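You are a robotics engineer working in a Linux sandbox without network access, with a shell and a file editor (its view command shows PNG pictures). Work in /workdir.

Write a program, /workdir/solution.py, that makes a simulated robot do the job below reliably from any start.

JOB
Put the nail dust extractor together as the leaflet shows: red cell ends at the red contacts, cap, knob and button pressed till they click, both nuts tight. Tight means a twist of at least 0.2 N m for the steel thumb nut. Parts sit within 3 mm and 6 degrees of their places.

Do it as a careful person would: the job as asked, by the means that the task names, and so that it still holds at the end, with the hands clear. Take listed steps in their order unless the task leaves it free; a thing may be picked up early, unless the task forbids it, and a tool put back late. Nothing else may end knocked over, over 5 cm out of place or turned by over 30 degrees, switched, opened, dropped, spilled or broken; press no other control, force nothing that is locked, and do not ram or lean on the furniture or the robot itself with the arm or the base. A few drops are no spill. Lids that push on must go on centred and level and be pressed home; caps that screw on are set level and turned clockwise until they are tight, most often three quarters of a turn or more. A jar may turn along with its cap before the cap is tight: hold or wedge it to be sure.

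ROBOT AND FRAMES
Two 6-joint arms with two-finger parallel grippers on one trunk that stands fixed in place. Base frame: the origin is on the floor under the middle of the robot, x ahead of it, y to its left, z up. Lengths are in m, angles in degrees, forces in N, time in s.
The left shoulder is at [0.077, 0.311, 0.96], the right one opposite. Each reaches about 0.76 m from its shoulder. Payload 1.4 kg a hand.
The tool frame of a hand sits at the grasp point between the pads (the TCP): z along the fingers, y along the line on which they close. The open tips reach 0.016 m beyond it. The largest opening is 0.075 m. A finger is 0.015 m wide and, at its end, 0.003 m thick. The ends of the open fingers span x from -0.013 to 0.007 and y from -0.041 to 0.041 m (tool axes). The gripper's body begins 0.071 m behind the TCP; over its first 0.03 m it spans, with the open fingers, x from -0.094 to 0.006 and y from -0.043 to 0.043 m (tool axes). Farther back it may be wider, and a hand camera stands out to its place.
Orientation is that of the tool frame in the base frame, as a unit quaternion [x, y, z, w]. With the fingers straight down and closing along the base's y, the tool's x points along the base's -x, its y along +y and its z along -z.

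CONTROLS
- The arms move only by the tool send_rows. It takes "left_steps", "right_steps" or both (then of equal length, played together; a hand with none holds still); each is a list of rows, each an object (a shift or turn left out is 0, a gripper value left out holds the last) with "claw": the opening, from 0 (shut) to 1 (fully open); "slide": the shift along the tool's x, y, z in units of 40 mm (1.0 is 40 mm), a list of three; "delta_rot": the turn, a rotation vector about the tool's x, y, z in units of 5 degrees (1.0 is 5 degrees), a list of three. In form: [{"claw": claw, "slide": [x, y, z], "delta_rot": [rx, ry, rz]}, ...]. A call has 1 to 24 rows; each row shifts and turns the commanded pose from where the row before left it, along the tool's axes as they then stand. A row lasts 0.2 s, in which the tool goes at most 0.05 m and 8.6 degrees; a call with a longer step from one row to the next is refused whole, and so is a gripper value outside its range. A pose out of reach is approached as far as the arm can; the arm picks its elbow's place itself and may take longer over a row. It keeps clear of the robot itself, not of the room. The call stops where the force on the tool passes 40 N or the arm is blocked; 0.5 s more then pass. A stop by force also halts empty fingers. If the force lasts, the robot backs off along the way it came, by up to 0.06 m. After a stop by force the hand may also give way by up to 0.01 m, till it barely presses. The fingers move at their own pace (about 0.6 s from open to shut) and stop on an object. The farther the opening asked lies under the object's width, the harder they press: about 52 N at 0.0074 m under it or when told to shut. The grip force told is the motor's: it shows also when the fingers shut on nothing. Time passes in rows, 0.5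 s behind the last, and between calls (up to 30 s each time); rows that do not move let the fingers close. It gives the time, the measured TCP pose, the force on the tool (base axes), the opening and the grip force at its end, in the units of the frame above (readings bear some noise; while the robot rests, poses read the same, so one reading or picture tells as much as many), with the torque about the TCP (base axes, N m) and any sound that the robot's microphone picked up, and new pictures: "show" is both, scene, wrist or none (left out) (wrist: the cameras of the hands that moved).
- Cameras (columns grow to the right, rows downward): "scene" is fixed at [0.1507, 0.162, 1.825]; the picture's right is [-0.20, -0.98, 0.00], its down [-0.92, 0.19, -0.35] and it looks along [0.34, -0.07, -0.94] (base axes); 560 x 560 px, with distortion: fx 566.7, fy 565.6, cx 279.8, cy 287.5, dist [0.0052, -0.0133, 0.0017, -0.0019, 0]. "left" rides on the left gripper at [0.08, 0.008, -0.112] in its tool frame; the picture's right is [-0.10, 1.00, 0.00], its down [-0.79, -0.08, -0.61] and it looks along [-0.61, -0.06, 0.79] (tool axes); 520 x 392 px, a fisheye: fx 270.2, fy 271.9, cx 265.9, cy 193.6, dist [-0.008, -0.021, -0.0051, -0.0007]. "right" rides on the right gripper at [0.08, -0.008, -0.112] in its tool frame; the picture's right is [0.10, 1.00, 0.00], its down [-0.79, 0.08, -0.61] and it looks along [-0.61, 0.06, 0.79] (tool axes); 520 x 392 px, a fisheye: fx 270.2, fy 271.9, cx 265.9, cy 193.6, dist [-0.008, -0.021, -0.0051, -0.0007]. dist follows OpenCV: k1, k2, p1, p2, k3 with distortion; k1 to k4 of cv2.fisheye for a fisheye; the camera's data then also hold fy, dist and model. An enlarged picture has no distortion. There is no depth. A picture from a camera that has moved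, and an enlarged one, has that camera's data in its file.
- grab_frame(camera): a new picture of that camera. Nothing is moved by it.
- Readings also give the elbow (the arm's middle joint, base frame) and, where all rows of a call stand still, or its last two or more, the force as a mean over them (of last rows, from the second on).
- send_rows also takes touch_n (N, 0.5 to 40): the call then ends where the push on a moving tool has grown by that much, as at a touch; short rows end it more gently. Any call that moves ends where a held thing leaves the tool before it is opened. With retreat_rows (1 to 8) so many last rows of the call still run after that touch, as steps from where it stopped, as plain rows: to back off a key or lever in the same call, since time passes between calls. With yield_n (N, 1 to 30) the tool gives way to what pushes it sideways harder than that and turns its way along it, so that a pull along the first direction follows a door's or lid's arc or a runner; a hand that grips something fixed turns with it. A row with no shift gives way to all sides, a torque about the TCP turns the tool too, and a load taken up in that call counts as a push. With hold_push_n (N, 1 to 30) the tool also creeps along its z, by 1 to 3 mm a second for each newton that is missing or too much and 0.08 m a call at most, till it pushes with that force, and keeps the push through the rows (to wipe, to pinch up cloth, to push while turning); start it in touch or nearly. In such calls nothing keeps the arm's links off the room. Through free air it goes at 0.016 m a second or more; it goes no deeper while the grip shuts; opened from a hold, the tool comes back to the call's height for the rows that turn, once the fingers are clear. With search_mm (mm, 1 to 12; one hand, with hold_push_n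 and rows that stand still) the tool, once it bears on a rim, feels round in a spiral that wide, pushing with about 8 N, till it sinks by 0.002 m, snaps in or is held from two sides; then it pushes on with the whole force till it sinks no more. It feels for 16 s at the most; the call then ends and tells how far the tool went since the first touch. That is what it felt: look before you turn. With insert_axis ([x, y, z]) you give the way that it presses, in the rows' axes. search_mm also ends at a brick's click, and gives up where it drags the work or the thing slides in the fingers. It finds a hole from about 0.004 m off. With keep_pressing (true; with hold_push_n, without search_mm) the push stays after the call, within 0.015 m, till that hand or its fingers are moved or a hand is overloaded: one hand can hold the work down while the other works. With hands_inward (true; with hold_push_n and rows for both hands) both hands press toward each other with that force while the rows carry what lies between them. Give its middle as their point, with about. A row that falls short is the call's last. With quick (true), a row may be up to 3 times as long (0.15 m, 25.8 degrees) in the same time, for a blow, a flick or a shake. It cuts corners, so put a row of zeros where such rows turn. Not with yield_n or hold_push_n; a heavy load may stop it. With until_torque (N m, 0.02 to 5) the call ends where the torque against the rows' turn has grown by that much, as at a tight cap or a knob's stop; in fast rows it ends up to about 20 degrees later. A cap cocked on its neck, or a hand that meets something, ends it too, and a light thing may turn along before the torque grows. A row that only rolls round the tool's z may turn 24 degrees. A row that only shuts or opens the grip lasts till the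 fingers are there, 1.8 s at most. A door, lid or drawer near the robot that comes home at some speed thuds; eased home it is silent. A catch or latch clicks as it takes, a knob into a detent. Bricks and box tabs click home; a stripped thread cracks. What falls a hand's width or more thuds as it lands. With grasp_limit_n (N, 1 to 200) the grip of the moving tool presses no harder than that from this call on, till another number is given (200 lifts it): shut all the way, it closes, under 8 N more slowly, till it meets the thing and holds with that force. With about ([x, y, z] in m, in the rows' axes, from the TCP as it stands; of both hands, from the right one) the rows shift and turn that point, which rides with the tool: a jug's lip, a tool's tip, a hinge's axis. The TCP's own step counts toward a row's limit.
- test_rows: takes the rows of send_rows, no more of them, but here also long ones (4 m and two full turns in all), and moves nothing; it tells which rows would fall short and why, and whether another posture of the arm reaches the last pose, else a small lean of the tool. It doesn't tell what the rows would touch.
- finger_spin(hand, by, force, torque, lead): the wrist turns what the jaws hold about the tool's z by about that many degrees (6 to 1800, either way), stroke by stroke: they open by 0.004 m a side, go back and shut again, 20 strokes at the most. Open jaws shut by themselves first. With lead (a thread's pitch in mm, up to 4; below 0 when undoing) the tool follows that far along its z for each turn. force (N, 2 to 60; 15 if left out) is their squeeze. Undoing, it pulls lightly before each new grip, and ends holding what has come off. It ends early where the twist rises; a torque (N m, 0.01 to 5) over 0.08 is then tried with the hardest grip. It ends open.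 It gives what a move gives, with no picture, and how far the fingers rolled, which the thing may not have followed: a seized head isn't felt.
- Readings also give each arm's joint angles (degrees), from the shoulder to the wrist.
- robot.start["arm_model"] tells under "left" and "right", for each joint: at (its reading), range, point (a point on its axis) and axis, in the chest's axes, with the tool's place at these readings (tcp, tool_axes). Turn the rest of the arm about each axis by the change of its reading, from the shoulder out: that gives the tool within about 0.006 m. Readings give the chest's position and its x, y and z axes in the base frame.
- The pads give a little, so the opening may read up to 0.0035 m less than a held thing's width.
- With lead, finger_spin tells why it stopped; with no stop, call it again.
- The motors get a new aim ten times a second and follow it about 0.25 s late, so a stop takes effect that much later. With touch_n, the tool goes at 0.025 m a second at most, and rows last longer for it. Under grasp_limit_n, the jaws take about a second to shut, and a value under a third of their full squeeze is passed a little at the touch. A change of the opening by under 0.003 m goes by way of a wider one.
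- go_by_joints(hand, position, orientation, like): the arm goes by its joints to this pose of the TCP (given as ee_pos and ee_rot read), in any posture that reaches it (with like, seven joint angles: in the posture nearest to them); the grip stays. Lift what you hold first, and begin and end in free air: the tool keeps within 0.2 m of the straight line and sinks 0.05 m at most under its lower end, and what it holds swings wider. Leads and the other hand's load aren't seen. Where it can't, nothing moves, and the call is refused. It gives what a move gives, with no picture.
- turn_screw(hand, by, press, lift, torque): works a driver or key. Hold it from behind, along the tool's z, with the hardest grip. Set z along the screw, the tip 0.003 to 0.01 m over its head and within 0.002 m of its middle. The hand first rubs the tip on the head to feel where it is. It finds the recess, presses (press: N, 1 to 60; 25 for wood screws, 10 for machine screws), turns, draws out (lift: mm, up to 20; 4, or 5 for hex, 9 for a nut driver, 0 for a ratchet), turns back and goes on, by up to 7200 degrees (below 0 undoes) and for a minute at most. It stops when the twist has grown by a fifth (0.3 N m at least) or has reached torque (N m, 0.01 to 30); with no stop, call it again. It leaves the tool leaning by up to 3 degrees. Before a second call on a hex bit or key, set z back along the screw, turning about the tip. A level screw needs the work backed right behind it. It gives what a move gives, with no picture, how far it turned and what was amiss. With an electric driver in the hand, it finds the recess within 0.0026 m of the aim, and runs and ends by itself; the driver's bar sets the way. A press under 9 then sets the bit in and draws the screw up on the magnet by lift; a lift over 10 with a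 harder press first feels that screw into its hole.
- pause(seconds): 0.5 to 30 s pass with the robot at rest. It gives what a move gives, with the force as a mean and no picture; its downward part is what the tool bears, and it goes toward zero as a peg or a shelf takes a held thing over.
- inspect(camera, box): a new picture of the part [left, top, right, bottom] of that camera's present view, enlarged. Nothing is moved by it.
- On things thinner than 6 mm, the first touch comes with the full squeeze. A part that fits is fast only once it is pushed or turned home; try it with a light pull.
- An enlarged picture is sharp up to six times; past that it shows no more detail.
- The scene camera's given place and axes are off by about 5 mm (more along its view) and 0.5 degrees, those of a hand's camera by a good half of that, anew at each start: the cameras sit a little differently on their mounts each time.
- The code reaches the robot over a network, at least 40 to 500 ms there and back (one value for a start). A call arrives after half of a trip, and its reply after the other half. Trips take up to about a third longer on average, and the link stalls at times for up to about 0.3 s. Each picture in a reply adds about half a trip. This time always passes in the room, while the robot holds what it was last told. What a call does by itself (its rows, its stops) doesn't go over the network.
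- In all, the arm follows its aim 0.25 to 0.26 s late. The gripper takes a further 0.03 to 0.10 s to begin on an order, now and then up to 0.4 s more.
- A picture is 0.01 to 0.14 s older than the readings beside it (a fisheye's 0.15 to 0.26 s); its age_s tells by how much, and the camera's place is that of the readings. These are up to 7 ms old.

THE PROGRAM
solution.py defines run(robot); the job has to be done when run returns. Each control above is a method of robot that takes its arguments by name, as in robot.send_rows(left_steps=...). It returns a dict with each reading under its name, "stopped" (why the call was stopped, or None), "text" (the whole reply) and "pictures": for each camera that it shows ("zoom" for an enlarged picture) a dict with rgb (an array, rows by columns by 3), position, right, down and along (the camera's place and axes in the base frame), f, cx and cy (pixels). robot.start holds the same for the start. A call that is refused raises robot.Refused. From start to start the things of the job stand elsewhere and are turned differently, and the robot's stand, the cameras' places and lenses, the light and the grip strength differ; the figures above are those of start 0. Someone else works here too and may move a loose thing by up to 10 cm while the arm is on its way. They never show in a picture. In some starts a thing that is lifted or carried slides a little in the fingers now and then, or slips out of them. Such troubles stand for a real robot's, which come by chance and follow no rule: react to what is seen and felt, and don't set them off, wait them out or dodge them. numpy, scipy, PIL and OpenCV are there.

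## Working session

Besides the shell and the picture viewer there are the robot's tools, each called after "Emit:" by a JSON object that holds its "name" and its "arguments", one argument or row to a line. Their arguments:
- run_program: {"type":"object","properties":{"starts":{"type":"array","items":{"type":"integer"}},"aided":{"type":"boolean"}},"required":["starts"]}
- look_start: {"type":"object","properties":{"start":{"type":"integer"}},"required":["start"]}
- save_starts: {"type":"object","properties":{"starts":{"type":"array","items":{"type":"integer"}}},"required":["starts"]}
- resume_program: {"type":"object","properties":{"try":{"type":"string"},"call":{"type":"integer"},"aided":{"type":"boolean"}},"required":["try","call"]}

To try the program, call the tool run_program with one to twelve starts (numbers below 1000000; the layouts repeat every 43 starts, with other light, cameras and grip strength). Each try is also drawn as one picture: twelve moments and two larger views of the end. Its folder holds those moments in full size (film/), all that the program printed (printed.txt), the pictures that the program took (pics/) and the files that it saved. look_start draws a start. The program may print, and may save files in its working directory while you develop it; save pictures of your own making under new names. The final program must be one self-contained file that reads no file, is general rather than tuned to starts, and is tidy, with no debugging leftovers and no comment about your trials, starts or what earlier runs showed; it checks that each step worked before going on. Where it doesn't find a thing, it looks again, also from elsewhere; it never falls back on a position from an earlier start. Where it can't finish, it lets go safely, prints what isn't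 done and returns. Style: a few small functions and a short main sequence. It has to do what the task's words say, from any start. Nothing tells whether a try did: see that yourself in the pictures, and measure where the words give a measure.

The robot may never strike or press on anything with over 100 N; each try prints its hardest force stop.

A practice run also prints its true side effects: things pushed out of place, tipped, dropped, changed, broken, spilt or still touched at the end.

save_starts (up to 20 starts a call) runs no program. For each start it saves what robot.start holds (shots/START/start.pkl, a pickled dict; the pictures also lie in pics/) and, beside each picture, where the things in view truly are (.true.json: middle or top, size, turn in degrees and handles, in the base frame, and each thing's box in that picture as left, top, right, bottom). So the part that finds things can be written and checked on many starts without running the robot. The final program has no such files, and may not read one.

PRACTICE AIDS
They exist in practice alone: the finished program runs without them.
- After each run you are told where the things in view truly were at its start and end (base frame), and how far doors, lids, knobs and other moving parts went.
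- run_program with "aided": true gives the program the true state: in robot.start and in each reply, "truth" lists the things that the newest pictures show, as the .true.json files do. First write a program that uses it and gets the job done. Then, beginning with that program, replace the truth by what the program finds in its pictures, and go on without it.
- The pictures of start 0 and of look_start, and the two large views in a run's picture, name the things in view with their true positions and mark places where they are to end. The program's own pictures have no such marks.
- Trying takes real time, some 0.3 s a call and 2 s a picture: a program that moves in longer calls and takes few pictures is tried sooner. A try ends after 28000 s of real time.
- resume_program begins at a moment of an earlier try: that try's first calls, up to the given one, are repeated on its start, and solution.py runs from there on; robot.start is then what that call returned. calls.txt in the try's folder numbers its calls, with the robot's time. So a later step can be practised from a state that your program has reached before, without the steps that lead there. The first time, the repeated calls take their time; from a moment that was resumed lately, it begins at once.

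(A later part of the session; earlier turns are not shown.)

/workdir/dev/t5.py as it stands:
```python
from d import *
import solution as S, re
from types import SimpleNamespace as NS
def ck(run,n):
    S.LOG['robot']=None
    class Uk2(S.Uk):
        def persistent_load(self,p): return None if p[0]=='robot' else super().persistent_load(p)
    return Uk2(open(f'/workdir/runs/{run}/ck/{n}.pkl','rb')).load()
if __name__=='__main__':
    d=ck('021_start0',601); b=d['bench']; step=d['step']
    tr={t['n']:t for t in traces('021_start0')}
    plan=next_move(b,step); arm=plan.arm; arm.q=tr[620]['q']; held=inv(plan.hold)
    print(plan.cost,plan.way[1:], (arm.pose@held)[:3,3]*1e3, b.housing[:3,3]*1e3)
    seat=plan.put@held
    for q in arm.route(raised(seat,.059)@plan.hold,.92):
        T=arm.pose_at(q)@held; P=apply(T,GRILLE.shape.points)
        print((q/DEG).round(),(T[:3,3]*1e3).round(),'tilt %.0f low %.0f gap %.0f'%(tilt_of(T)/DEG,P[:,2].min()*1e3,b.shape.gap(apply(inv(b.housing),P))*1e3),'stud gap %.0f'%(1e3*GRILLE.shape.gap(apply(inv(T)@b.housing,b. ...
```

```bash
cd /workdir; ls; cat cfg.py; wc -l src/*.py; cat dev/t6.py
```

```text
build.py
cfg.py
dev
lay.py
lay2.py
pics
runs
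shots
solution.py
src
src_016
src_020
src_021
src_022
start0
sub.py
{"minutes": 100}
   154 src/a_geometry.py
    61 src/ab_dbg.py
   244 src/b_vision.py
   176 src/c_models.py
   120 src/cb_find.py
   300 src/d_arm.py
   276 src/e_bench.py
   295 src/f_plan.py
   186 src/g_move.py
   152 src/h_fit.py
    94 src/i_nut.py
   123 src/z_main.py
  2181 total
from t5 import *
def show(b,step,n=5):
    for k in range(n):
        t0=time.time(); pl=next_move(b,step)
        if pl.cost==np.inf: print('  FAIL %.0fs'%(time.time()-t0)); return
        P=pl.put@inv(pl.hold)
        print('  ',pl.part.kind.name,pl.action,'%.1f'%pl.cost,pl.arm.side,'way',pl.way and pl.way[2],'pick tilt %.0f yaw %.0f gap %.0f'%(180-tilt_of(pl.pick)/DEG,yaw_of(pl.pick@frame(R=DOWN))/DEG,1e3*body_gap(forward(pl.arm.side,pl.arm.joints(pl.pick)[0]),pl.opening)),'open',pl.opening,'put tilt %.0f'%(180-tilt_of(pl.put)/DEG),(P[:3,3]*1e3).round(),'part tilt %.0f'%(tilt_of(P)/DEG),'%.0fs'%(time.time()-t0),flush=True)
        if pl.action=='seat': return
        if pl.part.kind not in KINDS: b.calibration.housing=pl.end
        pl.part.pose=pl.end if pl.action=='shove' else P if tilt_of(P)>50*DEG else frame((*P[:2,3],b.level(P[None,:3,3])[0]))
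def fresh(run,n):
    d=ck(run,n); b=d['bench']; b.set_placed(b.placed); b.surroundings=[Shape(s.solids,40*MM) for s in b.surroundings]; b.mishaps=[]; return b,d['step']
def last(run,kind): return [k for k in views(run,'*relocate_'+kind) if k['items']][-1]['items'][0][1]
if __name__=='__main__':
  if sys.argv[1]=='a':
    b,step=fresh('024_start21',321); p=[p for p in b.loose if p.kind is BUTTON][0]; p.pose=last('024_start21','button'); print(21,p.place); show(b,step)
    for r in ('24','25','29'):
        n=max(int(f.split('/')[-1][:-4]) for f in glob.glob(f'/workdir/runs/024_start{r}/ck/*.pkl')); b,step=fresh('024_start'+r,n)
        b.loose=[p for p in b.loose if p.kind is not WASHER or p.askew]; print(r,[(p.place,tilt_of(p.pose)/DEG) for p in b.loose if p.kind is WASHER]); show(b,step)
  else:
    b,step=fresh('024_start22',629)
    for k in views('024_start22','*relocate_*')[::2]:
        m=b.mat; c=k['prior'][:3,3].copy(); c[2]=.744
        if k['prior'][2,3]<.76: t0=time.time(); b.adjust_mat(k['view'],c); print(k['name'],((b.mat-m)[:2,3]*1e3).round(),'%.2f'%(time.time()-t0),end='; '); b.mat=m
    b,step=fresh('024_start31',768); p=[p for p in b.loose if p.kind is WASHER][0]; print('\n',31,p.place); p.pose=levelled(last('024_start31','washer')); print(p.place); show(b,step)
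```

```bash
cd /workdir; cat src/f_plan.py
```

```text
# ---------------------------------------------------------------- planning a grasp

PAD = np.array([[x, 0, z] for z in range(17) for x in range(-7 - (16 - z) // 2, 7)]) * MM


@lru_cache(None)
def hold_pose(kind, grip, tilt):
    """The tool's pose in the part's frame, with the pads' share that bears on the part centred on it."""
    (yaw, shift, _), (low, high) = grip, np.array(kind.band) * MM
    T = hand_pose((0, 0, 0), 0, tilt)
    pad = apply(T, PAD)
    bearing = pad[pad[:, 2] < pad[:, 2].min() + high - low]
    return spot(yaw=yaw) @ frame((shift * MM - bearing[:, 0].mean(), 0, low - pad[:, 2].min())) @ T


def strain(arm, poses):
    """How awkward each pose and the way down to it are for the arm; infinite if out of reach."""
    total = 0
    for height, margin in (0, 4 * DEG), (0.02, 2 * DEG):
        q, spare = arm.joints(raised(poses, height))
        elbow, wrist, lean, roll = np.abs(q.T[2:]) / DEG
        awkward = [np.maximum(48 - elbow, 0) / 9, np.maximum(wrist - 72, 0) / 12, lean / 45, (lean / 50) ** 2, roll / 110]
        total += np.where(spare > margin, np.sum(np.square(awkward), 0), np.inf) / 2
    return total


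def crowding(bench, arm, T, opening):
    """Grows as the hand comes near the robot's body; infinite if it meets that, or its camera the table."""
    gap = min(body_gap(forward(arm.side, arm.joints(raised(T, height))[0]), opening) + swerve
              for height, swerve in ((0, 0), (0.012, 0), (0.04, 0.018), (0.09, 0.018)))
    fits = gap > 10 * MM and bench.height(apply(T, CAMERA.points)) > 6 * MM
    return 3 * max(1 - gap / 0.04, 0) + 6 * max(1 - gap / 0.02, 0) if fits else np.inf


def clears(T, opening, obstacles, gap):
    """Whether the hand at T keeps so many mm from all of the obstacles."""
    hand = gripper_shape(round(opening))
    for shape, pose in obstacles:
        if norm(pose[:2, 3] - T[:2, 3]) < shape.radius + 0.2:
            place = inv(pose) @ T
            for solid, other, P, room in (shape, hand, place, gap), (hand, shape, inv(place), gap), (shape, CAMERA, place, gap + 5):
                if solid.gap(apply(P, other.points), room * MM) < 0.99 * room * MM:
                    return False
    return True


def out_of_sight(bench, arm, T, pose):
    """Whether the deck or the housing hides a part at some pose from the hand at T."""
    eye, middle = (T @ arm.mount)[:3, 3], pose[None, :3, 3]
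    return DECK.hides(eye, middle, 8 * MM)[0] or HOUSING.hides(*(apply(inv(bench.housing), p) for p in (eye, middle)), -8 * MM)[0]


class Holds:
    """The ways in which the hands can hold a part that is at some pose."""

    def __init__(self, bench, part, pose, seated=False):
        self.bench, self.part, self.kind, self.pose, self.seated = bench, part, part.kind, pose, seated
        self.obstacles = bench.obstacles(part)
        self.bottom = -bench.depth(self.kind.shape, pose) - 0.5 * MM
        self.room = ((16, 3), (10, 2), (5, 0.5)) if seated else ((24, 5), (16, 4), (10, 3), (7, 2))
        self.ways, self.known = {}, {}
        steep = [-90, -75, -60, -45, 60, 75, 90] if part.askew else []
        for way in product(bench.arms.values(), self.kind.grips, [*range(-30, 50, 5), *steep]):
            poses = pose @ self.kind.turns @ hold_pose(self.kind, *way[1:])
            costs = strain(way[0], poses) + bench.distrust(poses)
            self.ways[way] = [(costs[i], poses[i]) for i in np.argsort(costs) if costs[i] < np.inf]

    @cached_property
    def least(self):
        """The cost of the handiest way."""
        cost = np.inf
        for way in sorted(self.ways, key=self.floor):
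            cost = min(cost, self.best(way)[0]) if self.floor(way) + 0.5 < cost else cost
        return cost

    def floor(self, way):
        return self.ways[way][0][0] if self.ways.get(way) else np.inf

    def options(self, way):
        """For a way to hold it: the costs, tool poses and openings with which the hand fits in."""
        arm, (_, _, width), _ = way
        for cost, T in self.ways[way]:
            cost += crowding(self.bench, arm, T, min(width + 24, WIDEST))
            if cost == np.inf:
                continue
            for rank, (extra, gap) in enumerate(self.room):
                opening = min(width + extra, WIDEST)
                if (self.bench.height(apply(T, gripper_shape(round(opening)).points), 4 * MM) > self.bottom
                        and clears(T, opening, self.obstacles, gap)):
                    yield cost + 0.3 * rank ** 2 + 3 * out_of_sight(self.bench, arm, T, self.pose), T, opening
                    break

    def best(self, way):
        if way not in self.known:
            self.known[way] = min(islice(self.options(way), 3), key=lambda option: option[0], default=(np.inf, None, None))
        return self.known[way]


@dataclass
class Plan:
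    cost: float
    arm: Arm = None
    part: Part = None
    width: float = 0
    hold: np.ndarray = None  # the tool's pose on the part
    pick: np.ndarray = None  # the tool's pose in the room, and its opening there
    opening: float = 0
    put: np.ndarray = None
    release: float = 0
    action: str = "rest"
    way: tuple = None  # the arm, the grip and the tilt
    goal: Holds = None
    end: np.ndarray = None  # where a shove should leave the part
    grasp: np.ndarray = None  # the tool's pose on the part before the fingers have turned it straight


def cheapest(plans):
    return min(plans, key=lambda plan: plan.cost, default=Plan(np.inf))


def plan_move(source, goal):
    """The handiest way to hold a part both where it is and where it is to go."""
    def fixed(way):
        return min(((way[2] - 5) / 22) ** 2, 5) + 0.3 * min(source.kind.grips.index(way[1]), 3)

    plan = Plan(np.inf)
    for way in sorted(source.ways, key=lambda w: fixed(w) + source.floor(w) + goal.floor(w)):
        if fixed(way) + source.floor(way) + goal.floor(way) >= plan.cost:
            break
        if goal.best(way)[0] < np.inf:
            (a, *pick), (b, *put) = source.best(way), goal.best(way)
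            if fixed(way) + a + b < plan.cost:
                plan = Plan(fixed(way) + a + b, way[0], source.part, way[1][2], hold_pose(source.kind, *way[1:]), *pick, *put,
                            "seat" if goal.seated else "rest", way, goal)
    return plan


def room_round(bench, part, T):
    """How far a part at T keeps from the other things and from the table's edge."""
    kind = part.kind
    gaps = [apply(T, kind.shape.points)[:, 0].min() - (bench.mat[0, 3] - 0.21)]
    for shape, pose in bench.obstacles(part):
        if norm(pose[:2, 3] - T[:2, 3]) < shape.radius + kind.shape.radius + 0.03:
            inside = Part(kind, T).overlaps(shape, pose) or pose is not bench.mat and Part(kind, pose).overlaps(kind.shape, T)
            gaps.append(-1 if inside else min(shape.gap(apply(inv(pose) @ T, kind.shape.points[::4])),
                                              kind.shape.gap(apply(inv(T) @ pose, shape.points[::2]))))
    return min(gaps)


def skew_holds(bench, part):
    """The holds that turn an oblong part a little on the table as the fingers close."""
    kind = part.kind
    pivots = {tuple((turn @ spot(yaw=yaw) @ spot(shift))[:3, 3].round(3)) for turn in kind.turns for yaw, shift, _ in kind.grips}
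    for pivot, yaw in product(sorted(pivots) if kind.symmetry < 3 else [], (17, -17)):
        T = part.pose @ frame(pivot) @ spot(yaw=yaw) @ inv(frame(pivot))
        if room_round(bench, part, T) > 2 * MM:
            holds = Holds(bench, part, T)
            holds.obstacles, holds.room = holds.obstacles + [(kind.shape, part.pose)], ((30, 2.5),)
            yield holds


def free_spots(bench, part):
    """Level poses on the table with room for a part, from the middle of the arms' reach outward."""
    kind, taken = part.kind, np.empty((0, 3))
    places = sorted(product(range(240, 600, 20), range(-440, 441, 20)), key=lambda p: np.hypot(p[0] - 380, abs(p[1]) * 0.5 - 60))
    for (x, y), yaw in product(places, range(0, 360 // kind.symmetry, 30)):
        if np.any(norm((taken - [x, y, yaw]) / [50, 50, 1], axis=1) < 1):
            continue
        T = spot(x, y, MAT_TOP / MM, yaw)
        middle, whole = (bench.level(apply(T, drum(r, 0, 1, n=8)[0])) for r in (25, kind.shape.radius / MM + 12))
        T[2, 3] = middle.min()
        if middle.min() == whole.max() and room_round(bench, part, T) > 12 * MM:
            taken = np.vstack([taken, [x, y, yaw]])
            yield T


def plan_righting(source, T):
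    """A move that leaves a part leaning so that it tips level at T, or else lying so that this can follow."""
    bench, part, shape = source.bench, source.part, source.kind.shape
    leaning = [Holds(bench, part, T @ frame((0, 0, shape.radius / 2), rot(z=yaw * DEG) @ rot(y=30 * DEG))) for yaw in range(0, 360, 45)]
    plans = [cheapest(plan_move(source, goal) for goal in leaning)]
    for pose in on_its_side(shape, T) if plans[0].cost > 16 else []:
        lying = Holds(bench, part, pose)
        plans.append(plan_move(source, lying))
        plans[-1].cost += cheapest(plan_move(lying, goal) for goal in leaning if plans[-1].cost < np.inf).cost + 2
    return cheapest(plans)


def plan_rest(source, goal):
    """A move to a place on the table from which the part can be taken to its goal."""
    bench, part, best = source.bench, source.part, Plan(np.inf)
    for count, T in enumerate(free_spots(bench, part) if source.least + goal.least < np.inf else []):
        middle = Holds(bench, part, T)
        plan = plan_move(source, middle)
        if plan.cost > 10 and part.askew:
            plan = cheapest([plan, plan_righting(source, T)])
        if plan.cost < best.cost:
            plan.cost += plan_move(middle, goal).cost + 2
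            best = cheapest([best, plan])
        if best.cost < count * (4 if part.askew else 0.25) + 5 or count > (20 if part.askew else 250):
            break
    return best


def shoved(part, point, way, distance):
    """The poses through which a part slides when a point of it is pushed along the table."""
    poses, local, drag = [part.pose], apply(inv(part.pose), point), (0.6 * part.kind.shape.radius) ** 2
    for _ in range(5):
        lever = (apply(poses[-1], local) - poses[-1][:3, 3]) * [1, 1, 0]
        shift = (drag * way + lever * (lever @ way)) / (drag + lever @ lever) * distance / 5
        poses.append(moved(poses[-1], np.r_[shift, np.cross(lever, shift) / drag]))
    return poses


def shove_hand(bench, part, point, way, distance):
    """The handiest plan to push a point of a part with the shut fingers, their tips at the point's height."""
    options, hand, obstacles = [], gripper_shape(0), bench.obstacles(part)
    for arm, yaw, lean in product(bench.arms.values(), range(0, 360, 30), range(-30, 46, 10)):
        R = rot(*unit(np.cross(point - BASE[arm.side], [0, 0, 1])) * lean * DEG) @ hand_pose(point, yaw)[:3, :3]
        T = frame(point - [0, 0, (hand.points @ R[2]).min()], R)
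        T[:2, 3] -= R[:2, 2] * 14 * MM
        poses = np.array([frame(way * s) @ T for s in (-0.02, distance)])
        options.append(((strain(arm, poses) + bench.distrust(poses)).sum() + (lean / 25) ** 2, arm, T))
    for cost, arm, T in sorted(options, key=lambda option: option[0])[:40]:
        starts = (frame(-way * back * MM) @ T for back in range(10, 36, 3))
        start = next((S for S in starts if clears(S, 0, [(part.kind.shape, part.pose)], 4)), None)
        if cost < np.inf and start is not None:
            end = frame(way * (distance + 6 * MM)) @ start
            cost += crowding(bench, arm, start, 0) + crowding(bench, arm, end, 0) + norm((start - T)[:3, 3]) / 0.008
            if cost < np.inf and all(clears(S, 0, obstacles, 3) for S in (start, (start + end) / 2, end)):
                return Plan(cost, arm, part, 0, inv(part.pose) @ start, start, 0, end, 0, "shove")
    return Plan(np.inf)


def plan_push(bench, part, worth, headings, distance, height, room):
    """Of the pushes along the table that keep so much room round a part, the one that is worth the most."""
    hull, options = part.kind.shape.hull[:, 0] * MM, []
    for heading, share in product(headings, (0, 0.7, -0.7) if part.kind.shape.radius > 0.02 else (0,)):
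        R = rot(z=heading * DEG)
        line = np.linspace([-0.13, 0, 0], [0, 0, 0], 131) + [0, share * (hull @ R[:2, 1]).max(), 0]
        entry = next(p for p in line @ R.T if p @ R[:, 0] > -MM or cv2.pointPolygonTest(part.kind.shape.hull, p[:2] / MM, False) >= 0)
        point, way = apply(part.pose, entry), unit(part.pose[:3, :3] @ R[:, 0] * [1, 1, 0])
        point[2] = bench.level(point + np.outer([-0.02, 0, distance], way)).max() + height
        path = shoved(part, point, way, distance)
        steps = [bench.level(apply(T, np.c_[hull, hull[:, 0] * 0])).max() for T in path]
        if max(steps) == steps[0] and all(room_round(bench, part, T) > room for T in path[1:]):
            options.append((worth(path[-1]), point, way, path[-1]))
    best = Plan(np.inf)
    for cost, point, way, end in sorted(options, key=lambda option: option[0]):
        if cost < best.cost:
            plan = shove_hand(bench, part, point, way, distance)
            plan.cost, plan.end = cost + plan.cost / 3, end
            best = cheapest([best, plan])
    return best


def plan_shove(bench, part):
    """A push that brings a part to where it can be taken, or at least nearer the middle of an arm's reach."""
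    def remoteness(T):
        return min(abs(norm((T[:3, 3] - base)[:2]) - 0.38) for base in BASE.values())

    def worth(T):
        return min(Holds(bench, part, T).least, 6 if remoteness(T) < remoteness(part.pose) else np.inf) + 30 * remoteness(T)

    return plan_push(bench, part, worth, range(0, 360, 30), 0.045, 3 * MM, min(room_round(bench, part, part.pose) - MM, 5 * MM))


def plan_shift(bench, step, parts):
    """A small push to the housing, where that keeps a seat or a part out of reach."""
    def worth(T):
        change = offset(T, bench.home)
        if norm(change[:3]) > 0.04 or norm(change[3:]) > 22 * DEG:
            return np.inf
        trial = copy(bench)
        trial.calibration = copy(bench.calibration)
        trial.calibration.housing = T
        return (8 + Holds(trial, parts[0], raised(T @ step.seat, step.drop * MM), seated=True).least
                + min(Holds(trial, part, part.pose).least for part in parts))

    housing = Part(Kind("housing", bench.shape), bench.housing)
    plan = plan_push(bench, housing, worth, range(0, 360, 90), 0.036, 0.018, 3 * MM)
    return plan if plan.cost < np.inf else plan_push(bench, housing, worth, range(0, 360, 90), 0.036, 0.018, -0.02)


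def plan_nudge(bench, part, seat):
    """A push on that side of a filter which has stayed on the rim of its pocket."""
    outward = np.sign((inv(seat) @ bench.housing)[1, 3] * -1)
    sides = [([59, 0], [0, 9]), ([-59, 0], [0, 9]), ([0, 27 * outward], [25, 0])]
    middle, along = (np.array([*v, 0]) * MM for v in max(sides, key=lambda s: apply(part.pose, np.array([*s[0], 0]) * MM)[2]))
    plans = []
    for share in (0, 1, -1):
        point = np.r_[apply(part.pose, middle + share * along)[:2], seat[2, 3] + 12.5 * MM]
        plans.append(shove_hand(bench, part, point, -seat[:3, :3] @ unit(middle), 10 * MM))
        plans[-1].cost, plans[-1].end, plans[-1].action = plans[-1].cost / 3, seat, "nudge"
    return cheapest(plans)
```

```bash
cd /workdir; cat src/e_bench.py src/z_main.py
```

```text
# ---------------------------------------------------------------- the bench

FLIP = spot(90, yaw=180)  # the fan box looks the same when the housing is turned about it
PARKS = [(0.27, 0.36, 0.99), (0.2, 0.52, 1.0), (0.3, 0.2, 1.0)]


class Bench:
    """The arms, and what is known of the things in front of them."""

    def __init__(self, robot):
        self.robot, self.calibration = robot, Calibration()
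        self.arms = {side: Arm(robot, side, self.calibration) for side in SIGN}
        self.loose, self.placed, self.shape, self.surroundings, self.surveys = [], {}, HOUSING, [], 0
        self.mat = self.home = np.eye(4)  # home: where the housing stood at first
        self.mishaps = []  # the tool poses that have not worked in this step, each with a cost

    @property
    def housing(self):
        return self.calibration.housing

    def level(self, points, margin=0):
        """The height of the mat or of the table under each point."""
        return MAT_TOP - MAT_THICKNESS * np.any(np.abs(apply(inv(self.mat), points)[:, :2]) > MAT_HALF + margin, axis=1)

    def height(self, points, margin=0):
        return (points[:, 2] - self.level(points, margin)).min()

    def depth(self, shape, pose):
        """How far a part seems to lie under the surface that bears it."""
        return max(-self.height(apply(pose, shape.points), -7 * MM), 0)

    def adjust_mat(self, view, centre):
        """Shifts the mat to where a close picture of a place on the table shows its edges."""
        points = centre + grid(60, 60, 2)
        points = points[view.covers(points) & ~view.blocked(points)]
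        points[:, 2] = MAT_TOP - MAT_THICKNESS + 0.5 * MM
        votes = np.where(view.tones(points) @ [-1, 1, 0] > 0.12, 1, -0.4) if len(points) else []

        def agreement(T):
            return MAT.hides(apply(inv(T), view.eye), apply(inv(T), points)) @ votes - 2 * norm((T - self.mat)[:3, 3]) / MM

        for axis in np.eye(2):
            self.mat = max((self.mat @ spot(*axis * shift) for shift in range(-16, 17)), key=agreement)

    def tipped(self, shape, pose):
        """The poses in which a small part may lean on the mat's edge."""
        place = apply(inv(self.mat), pose[:3, 3])[:2]
        beyond = np.abs(place) - MAT_HALF
        axis = np.cross([0, 0, 1], self.mat[:3, beyond.argmax()]) * np.sign(place[beyond.argmax()])
        middle = spot(z=shape.height / MM / 2)
        for tilt in (16, 32) if abs(beyond.max()) < shape.radius + 6 * MM and shape.radius < 0.03 else ():
            T = frame((pose @ middle)[:3, 3], rot(*axis * tilt * DEG) @ rot(z=yaw_of(pose))) @ inv(middle)
            yield raised(T, MAT_TOP - MAT_THICKNESS - apply(T, shape.points)[:, 2].min())

    def distrust(self, poses):
        """A cost for each tool pose that is like one which has not worked."""
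        return sum(cost * (norm(poses[:, :3, 3] - T[:3, 3], axis=1) < 0.02) * (norm(poses[:, :3, :3] - T[:3, :3], axis=(1, 2)) < 0.4)
                   for T, cost in self.mishaps)

    @property
    def assembly(self):
        return self.shape, self.housing

    def obstacles(self, but=None):
        things = [self.assembly] * (but is None or but.kind.shape is not self.shape)
        things += [(part.kind.shape, part.pose) for part in self.loose if part is not but]
        return things + [(shape, self.mat) for shape in self.surroundings]

    def set_placed(self, placed):
        """Notes the steps that are done, each with its part's pose in the housing."""
        self.placed = placed
        self.shape = Shape(HOUSING.solids + [solid for step, T in placed.items() for solid in set_at(step.kind.shape, T)])
        self.shape.tag = ('solids', self.shape.solids)  # dbg

    def headroom(self, arm, goal):
        """The height at which the hand clears all that lies on its way to a goal."""
        return TRAVEL_HEIGHT if norm((goal - arm.pose)[:2, 3]) > 0.03 or norm(offset(goal, arm.pose)[3:]) > 20 * DEG else 0

    def make_room(self, worker):
        """Parks all but one arm."""
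        for arm in self.arms.values():
            if arm is not worker and norm((arm.pose - park_pose(arm))[:3, 3]) > 0.04:
                arm.travel(park_pose(arm))


def park_pose(arm, place=PARKS[0]):
    return hand_pose(np.array(place) * [1, SIGN[arm.side], 1], 15 * SIGN[arm.side])


def grid(x, y, spacing, z=0):
    """Points over a rectangle with these half sides."""
    return np.array(list(product(range(-x, x + 1, spacing), range(-y, y + 1, spacing), [z]))) * MM


def green(view, points):
    """The share of the points at which the picture shows the mat's colour."""
    return np.mean(view.tones(points) @ [-1, 1, 0] > 0.12)


def stands_out(view, T):
    """Grows as the mat shows round a housing at T, and not through it."""
    ring = grid(130, 100, 10)
    ring = ring[np.any(np.abs(ring[:, :2]) > [0.125, 0.095], axis=1) & ~HOUSING.hides(apply(inv(T), view.eye), ring, 3 * MM)]
    return green(view, apply(T, ring)) - 2 * green(view, apply(T, grid(105, 75, 15, 10)))


def find_housing(view):
    """The likeliest pose of the housing anywhere in front of the robot, with its score."""
    found, starts = [], []
    for anchor in (spot(x, y, MAT_TOP / MM) for x, y in product((380, 460, 540), (-80, 20, 120))):
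        chart = Chart(view, facing(view, anchor[:3, 3]), 0.26, 3 * MM)
        for score, T in search(HOUSING, [anchor @ spot(yaw=yaw) for yaw in range(0, 360, 6)], chart)[:20]:
            ray = T[:3, 3] - view.eye
            found.append((score, frame(view.eye + ray * (MAT_TOP - view.eye[2]) / ray[2], T[:3, :3])))
    for _, T in sorted(found, key=lambda pair: -pair[0] - 0.15 * stands_out(view, pair[1])):
        if len(starts) < 5 and all(norm(offset(T, other) * [1, 1, 0, 0, 0, 0.15]) > 0.03 for other in starts):
            starts.append(T)
    fits = [fit(HOUSING, P, [view], spread([20, 20, 10], [0.7, 0.7, 5]), (5, 3, 2, 1.2)) for T in starts for P in (T, T @ FLIP)]
    return max(((seen.support + 0.3 * stands_out(view, seen.pose), seen.pose) for seen in fits), key=lambda pair: pair[0])


def spot_housing(bench):
    """Finds the housing roughly in the scene camera, moving the arms if they hide it."""
    sightings, size = [], bench.robot.start["pictures"]["scene"]["rgb"].shape
    for place in PARKS:
        for arm in bench.arms.values():
            arm.jump(park_pose(arm, place if arm.side == "left" else PARKS[0]))
        picture = bench.robot.inspect(camera="scene", box=[0, 0, size[1], size[0]])["pictures"]["zoom"]
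        view = View(picture, camera_pose(picture))
        sightings.append((*find_housing(view), view))
        note("scene", sightings[-1][0], sightings[-1][1][:3, 3] * 1e3, yaw_of(sightings[-1][1]) / DEG); keep("scene", view, [(HOUSING, sightings[-1][1])])  # dbg
        if sightings[-1][0] > 0.7:
            break
    return max(sightings, key=lambda sighting: sighting[0])[1:]


def spot_mat(view, housing):
    """Finds the green mat under the housing."""
    middle = frame(housing[:3, 3])
    found = search(MAT, [middle @ spot(yaw=yaw) for yaw in range(-2, 3)], Chart(view, middle, 0.56, 4 * MM), 8)
    _, T = max(found, key=lambda pair: pair[0] + green(view, apply(pair[1], grid(140, 380, 10))))
    seen = fit(MAT, T, [view], spread([10, 10, 0.5], [0.3, 0.3, 1]), (3, 2, 1.2))
    note("mat", seen.support, seen.pose[:3, 3] * 1e3, yaw_of(seen.pose) / DEG); keep("mat", view, [(MAT, seen.pose)])  # dbg
    return seen.pose


def spot_surroundings(view, mat):
    """The wall, and the leaflet at that place along the mat where the picture shows the most print."""
    across = np.arange(-400, 401, 4)
    points = apply(mat, np.array([[[200 + 0.6 * z, y, z] for y in across] for z in range(20, 220, 4)]) * MM)
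    ink = np.abs(cv2.Laplacian(np.log(sample(view.smooth, view.project(points))).mean(2), -1)) > 0.04
    ink = np.where(view.covers(points), ink, ink.mean()).mean(0)
    y = across[52 + np.convolve(ink, np.ones(105), "valid").argmax()]
    return [Shape([solid], 40 * MM) for solid in (LEAFLET + [0, y * MM, 0], WALL)]


def viewpoint(arm, centre, distance, yaw=0, tilt=-15, default=None):
    """A pose from which the camera sees a place past the fingertips, as steeply as the arm allows."""
    way = centre - BASE[arm.side]
    for ahead, lean, nearer, share in product((0, 0.025, 0.05, 0.08), range(tilt, 50, 5), (0, 0.04), (1, 0.5, 0)):
        T = hand_pose(centre + [ahead, 0, 0], share * np.arctan2(way[1], way[0]) / DEG + yaw, lean)
        T = T @ frame((distance - nearer) * np.array([np.sin(18 * DEG), 0, -np.cos(18 * DEG)]) - arm.mount[:3, 3])
        if arm.joints(T)[1] > 6 * DEG and T[0, 3] > 0.24 and (T @ arm.mount)[0, 3] > 0.16 and T[2, 3] > 0.89:
            return T
    return default


def sight_housing(bench, arm, view):
    """Fits the housing in a picture and learns from it; gives its pose as this hand finds it here, or None."""
    before, calibration = arm.pose, bench.calibration
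    _, cov = calibration.expect(arm.side, arm.q)
    if np.sqrt(np.trace(cov[:3, :3])) > 4 * MM:
        seen, flipped = (refit(bench.shape, T, view, apply(T, np.array([0, 0, 0.03])), 0.16, 0.11, cov, range(-12, 13, 3))
                         for T in (bench.housing, bench.housing @ FLIP))
        if flipped.support > max(seen.support, 0.4):
            calibration.housing, seen = bench.housing @ FLIP, flipped
    else:
        seen = fit(bench.shape, bench.housing, [view], cov, (10, 5, 2.5, 1.2))
    note("housing", arm.side, seen.support, offset(seen.pose, bench.housing) * U, "sd", np.sqrt(np.diag(cov)) * U); keep("housing", view, [(bench.shape, seen.pose)], prior=bench.housing, cov=cov, q=arm.q, side=arm.side)  # dbg
    if seen.support < 0.4:
        return None
    calibration.update(arm.side, arm.q, seen)
    return arm.pose @ inv(before) @ seen.pose


def calibrate_mount(arm):
    """Finds where the camera truly sits on the hand, from the outline of the open fingers."""
    fits, tips = [], np.array([0, 0, 0.005])
    arm.set_grip(WIDEST)
    for x, y in ((0.3, 0.3), (0.4, 0.4), (0.36, 0.2), (0.42, 0.3)):
        arm.travel(hand_pose((x, y * SIGN[arm.side], 0.95), 0, 10))
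        view = arm.look(apply(arm.pose, tips), 0.056)
        view.pose, view.eye, view.blockers = arm.mount, arm.mount[:3, 3], []
        fits.append(refit(OPEN_FINGERS, np.eye(4), view, tips, 0.06, 0.012, spread(3, 0.1)))
        note("mount", arm.side, fits[-1].support, offset(fits[-1].pose, np.eye(4)) * U); keep("fingers", view, [(OPEN_FINGERS, fits[-1].pose)])  # dbg
        if fits[-1].support > 0.62:
            break
    arm.mount = inv(max(fits, key=lambda f: f.support).pose) @ arm.mount
    arm.set_grip(0)


def calibrate(bench, arm):
    """Shows the housing to the hand's camera from several postures; False if it isn't seen."""
    middle, sightings = bench.housing[:3, 3] + [0, 0, 0.03], 0
    for distance, yaw, tilt in ((0.33, 0, -10), (0.3, -50, 10), (0.25, 0, 25), (0.28, 50, -5), (0.33, 20, 15), (0.26, -20, 0)):
        T = viewpoint(arm, middle, distance, yaw, tilt)
        if T is not None and sightings < 4:
            arm.travel(T)
            sightings += sight_housing(bench, arm, arm.look(middle, 0.16)) is not None
    return sightings >= 3


def seek_housing(bench, arm):
    """Looks for the housing with a hand's camera, and calibrates the arm on it."""
    for x, y in (0.45, 0.03), (0.5, 0.1 * SIGN[arm.side]), (0.4, -0.05 * SIGN[arm.side]):
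        centre = np.array([x, y, MAT_TOP])
        arm.travel(viewpoint(arm, centre, 0.4, default=park_pose(arm)))
        bench.calibration.expect_at(find_housing(arm.look(centre, 0.3))[1])
        if calibrate(bench, arm):
            return
    raise Trouble(f"the {arm.side} camera does not find the housing")


def survey(bench, arm, tiles):
    """Pictures of the table on this arm's side of the housing, each with the place that it shows."""
    views = []
    bench.make_room(arm)
    arm.set_grip(0)
    for x, y, distance, yaw in ((*tile, 0.37, 0)[:4] for tile in tiles):
        centre = np.array([bench.mat[0, 3] + x, bench.housing[1, 3] + y * SIGN[arm.side], MAT_TOP - 2 * MM])
        T = viewpoint(arm, centre, distance, yaw * SIGN[arm.side])
        if T is None: note("no viewpoint", centre)  # dbg
        if T is not None:
            arm.travel(T)
            views.append((arm.look(centre, 0.17), centre))
            views[-1][0].blockers.append(bench.assembly)
            keep("survey", views[-1][0], centre=centre, housing=bench.housing)  # dbg
    if not bench.surveys:
        arm.white = np.median([np.log(np.percentile(view.smooth, 90, axis=(0, 1))) for view, _ in views], axis=0)
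    for view, _ in views:
        view.white = arm.white
    return views


TILES = [[(-0.14, 0), (-0.12, 0.2), (0.1, 0.2), (0.1, 0.43), (-0.12, 0.43)],
         [(-0.12, 0.1), (0.15, 0.08, 0.32, -50), (0, 0.16), (0.14, 0.32), (0, 0.35), (0, 0.52), (-0.15, 0.32)]]


def take_stock(bench):
    """Finds the parts that are still loose, from other viewpoints each time."""
    views = [view for arm in bench.arms.values() for view in survey(bench, arm, TILES[bench.surveys % 2])]
    bench.loose = [part for part in bench.loose if part.overlaps(*bench.assembly)]
    bench.surveys += 1
    before = bench.mat  # dbg
    bench.mat = fit(MAT, bench.mat, [view for view, _ in views], spread([4, 4, 0.01], [0.001, 0.001, 0.5]), (10, 5, 3)).pose
    note("mat refined", offset(bench.mat, before) * U)  # dbg
    for kind in KINDS:
        count = sum(step.kind is kind for step in STEPS) - sum(thing.kind is kind for thing in [*bench.placed, *bench.loose])
        found = [guess for view, centre in views for guess in guesses(kind, view, centre, 0.19)] if count else []
        bench.loose += best_parts(bench, kind, found, bench.obstacles(), count, 4 + 4 * count)
    note("stock", [(p.kind.name, (p.place * 1e3).round().tolist(), round(p.score, 2)) for p in bench.loose])  # dbg


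def set_up(bench):
    housing, view = spot_housing(bench)
    mat = spot_mat(view, housing)
    bench.surroundings = spot_surroundings(view, mat)
    bench.calibration.expect_at(housing)
    for arm in bench.arms.values():
        bench.make_room(arm)
        calibrate_mount(arm)
        if not calibrate(bench, arm):
            seek_housing(bench, arm)
    shift = ((bench.housing - housing) @ spot(45))[:2, 3]  # the scene camera's error
    place = mat[:2, 3] + shift * (norm(shift) < 0.07)
    bench.mat, bench.home = frame((*place, MAT_TOP), rot(z=yaw_of(mat))), bench.housing
# ---------------------------------------------------------------- the job

def next_move(bench, step):
    """The handiest move that takes a part to the step's seat, or to where it can be taken there from."""
    parts, seat = [part for part in bench.loose if part.kind is step.kind], bench.housing @ step.seat
    parts = [part for part in parts if part.overlaps(*bench.assembly)] or parts
    if not parts:
        return Plan(np.inf)
    if step.drop and norm(parts[0].place - seat[:3, 3]) < 0.015 and len(bench.mishaps) % 4 < 3:
        plan = plan_nudge(bench, parts[0], nearest_turn(step.kind, seat, parts[0].pose))
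        if plan.cost < np.inf:
            return plan
    goal = (Strokes if step.kind is NUT else Holds)(bench, parts[0], raised(seat, step.drop * MM), seated=True)
    sources = [Holds(bench, part, part.pose) for part in parts]
    plan = cheapest(plan_move(source, goal) for source in sources)
    if plan.cost > 6:
        plan = cheapest([plan] + [plan_rest(source, goal) for source in sources])
    if plan.cost < np.inf and plan.part.askew:
        return plan
    if plan.cost > 12 and goal.least < np.inf:
        sources = [source for part in parts for source in skew_holds(bench, part)]
        plan = cheapest([plan] + [plan_move(source, goal) for source in sources])
        if plan.cost > 12:
            plan = cheapest([plan] + [plan_rest(source, goal) for source in sources])
    if plan.cost > 16 and goal.least < np.inf:
        plan = cheapest([plan] + [plan_shove(bench, part) for part in parts])
    return plan if plan.cost < 25 else cheapest([plan, plan_shift(bench, step, parts)])


def carry_out(bench, plan, step):
    note("plan", step.kind.name, plan.arm.side, plan.action, "cost", plan.cost, "tilt", 180 - tilt_of(plan.hold) / DEG, plan.width, plan.opening, plan.release, (plan.arm.joints(plan.pick)[0] / DEG).round(), (plan.arm.joints(plan.put)[0] / DEG).round())  # dbg
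    bench.make_room(plan.arm)
    if plan.part.kind not in KINDS:
        return shift_housing(bench, plan)
    if not close_in(bench, plan):
        return bench.mishaps.append((plan.pick, min(0.5 * len(bench.mishaps), 3)))
    if plan.action in ("shove", "nudge"):
        shove(plan)
    elif plan.action == "rest":
        pick_up(bench, plan)
        put_down(bench, plan, plan.put @ inv(plan.hold), plan.release)
    else:
        pick_up(bench, plan)
        insert(bench, plan, step)
        let_go(bench, plan, plan.release)
    if plan.action in ("seat", "nudge"):
        bench.mishaps.append((plan.put, 3))
        check_seat(bench, plan.arm, plan.part, step)


def recover(bench, plan):
    """After a mishap the part goes back to where it lay, if it is still in the hand."""
    arm = plan.arm
    bench.mishaps.append((min(plan.pick, plan.put, key=lambda T: norm((T - arm.pose)[:3, 3])), 3))
    for _ in range(3):
        with suppress(Trouble):
            arm.send([{}] * 2)
            if arm.load and arm.opening > plan.width / 2:
                arm.withdraw(0.03)
                return put_down(bench, plan, plan.part.pose, plan.opening)
            if arm.load and norm((plan.pick - arm.pose)[:2, 3]) < 0.03:
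                bench.loose.append(plan.part)
            arm.load = None
            arm.set_grip(max(plan.opening, arm.opening))
            return arm.withdraw(0.05)
    raise Trouble(f"the {arm.side} arm is stuck")


def fit_step(bench, step):
    """Finds, moves and checks a part till it sits in the step's seat."""
    note("=====", step.kind.name); checkpoint(bench, step)  # dbg
    bench.mishaps, surveys = [], bench.surveys
    for _ in range(20):
        plan = next_move(bench, step)
        if plan.cost == np.inf and bench.surveys > surveys + 2:
            raise Trouble(f"no {step.kind.name} is found within reach")
        try:
            take_stock(bench) if plan.cost == np.inf else carry_out(bench, plan, step)
        except Trouble as trouble:
            note("TROUBLE", trouble)  # dbg
            if plan.arm is None:
                raise
            recover(bench, plan)
        if step in bench.placed and (step.kind is not NUT or tighten(bench, step)):
            return
        if step in bench.placed:
            bench.loose.append(Part(NUT, raised(bench.housing @ step.seat, THREAD)))
            bench.set_placed({other: T for other, T in bench.placed.items() if other is not step})
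    raise Trouble(f"the {step.kind.name} could not be fitted")


def stand_clear(bench):
    """Sets down what a hand still holds, and parks both hands open."""
    for arm in bench.arms.values():
        with suppress(Trouble):
            if arm.load:
                lower(arm, MAT_TOP)
        with suppress(Trouble):
            if arm.load:
                arm.load = None
                arm.set_grip(arm.opening + 12)
            arm.travel(park_pose(arm))
            arm.set_grip(WIDEST)


def run(robot):
    LOG["robot"] = robot  # dbg
    bench, steps = Bench(robot), list(STEPS)
    old = resumed(robot); bench = old or bench; steps = [step for step in steps if wanted(step) and step not in bench.placed]  # dbg
    if old: globals()['set_up'] = lambda b: None  # dbg
    try:
        set_up(bench)
        while steps:
            fit_step(bench, steps[0])
            steps.pop(0)
        print("The extractor is put together.")
    except Trouble as trouble:
        note("GIVEN UP", trouble)  # dbg
        print(f"Stopped, as {trouble}. Not done: {', '.join(step.kind.name for step in steps)}.")
    except SystemExit: return  # dbg
    except Exception: import traceback; note(traceback.format_exc()[-1500:]); print("EXC"); return  # dbg
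    stand_clear(bench)
    note("DONE", bench.arms["right"].reading["time_s"])  # dbg
```

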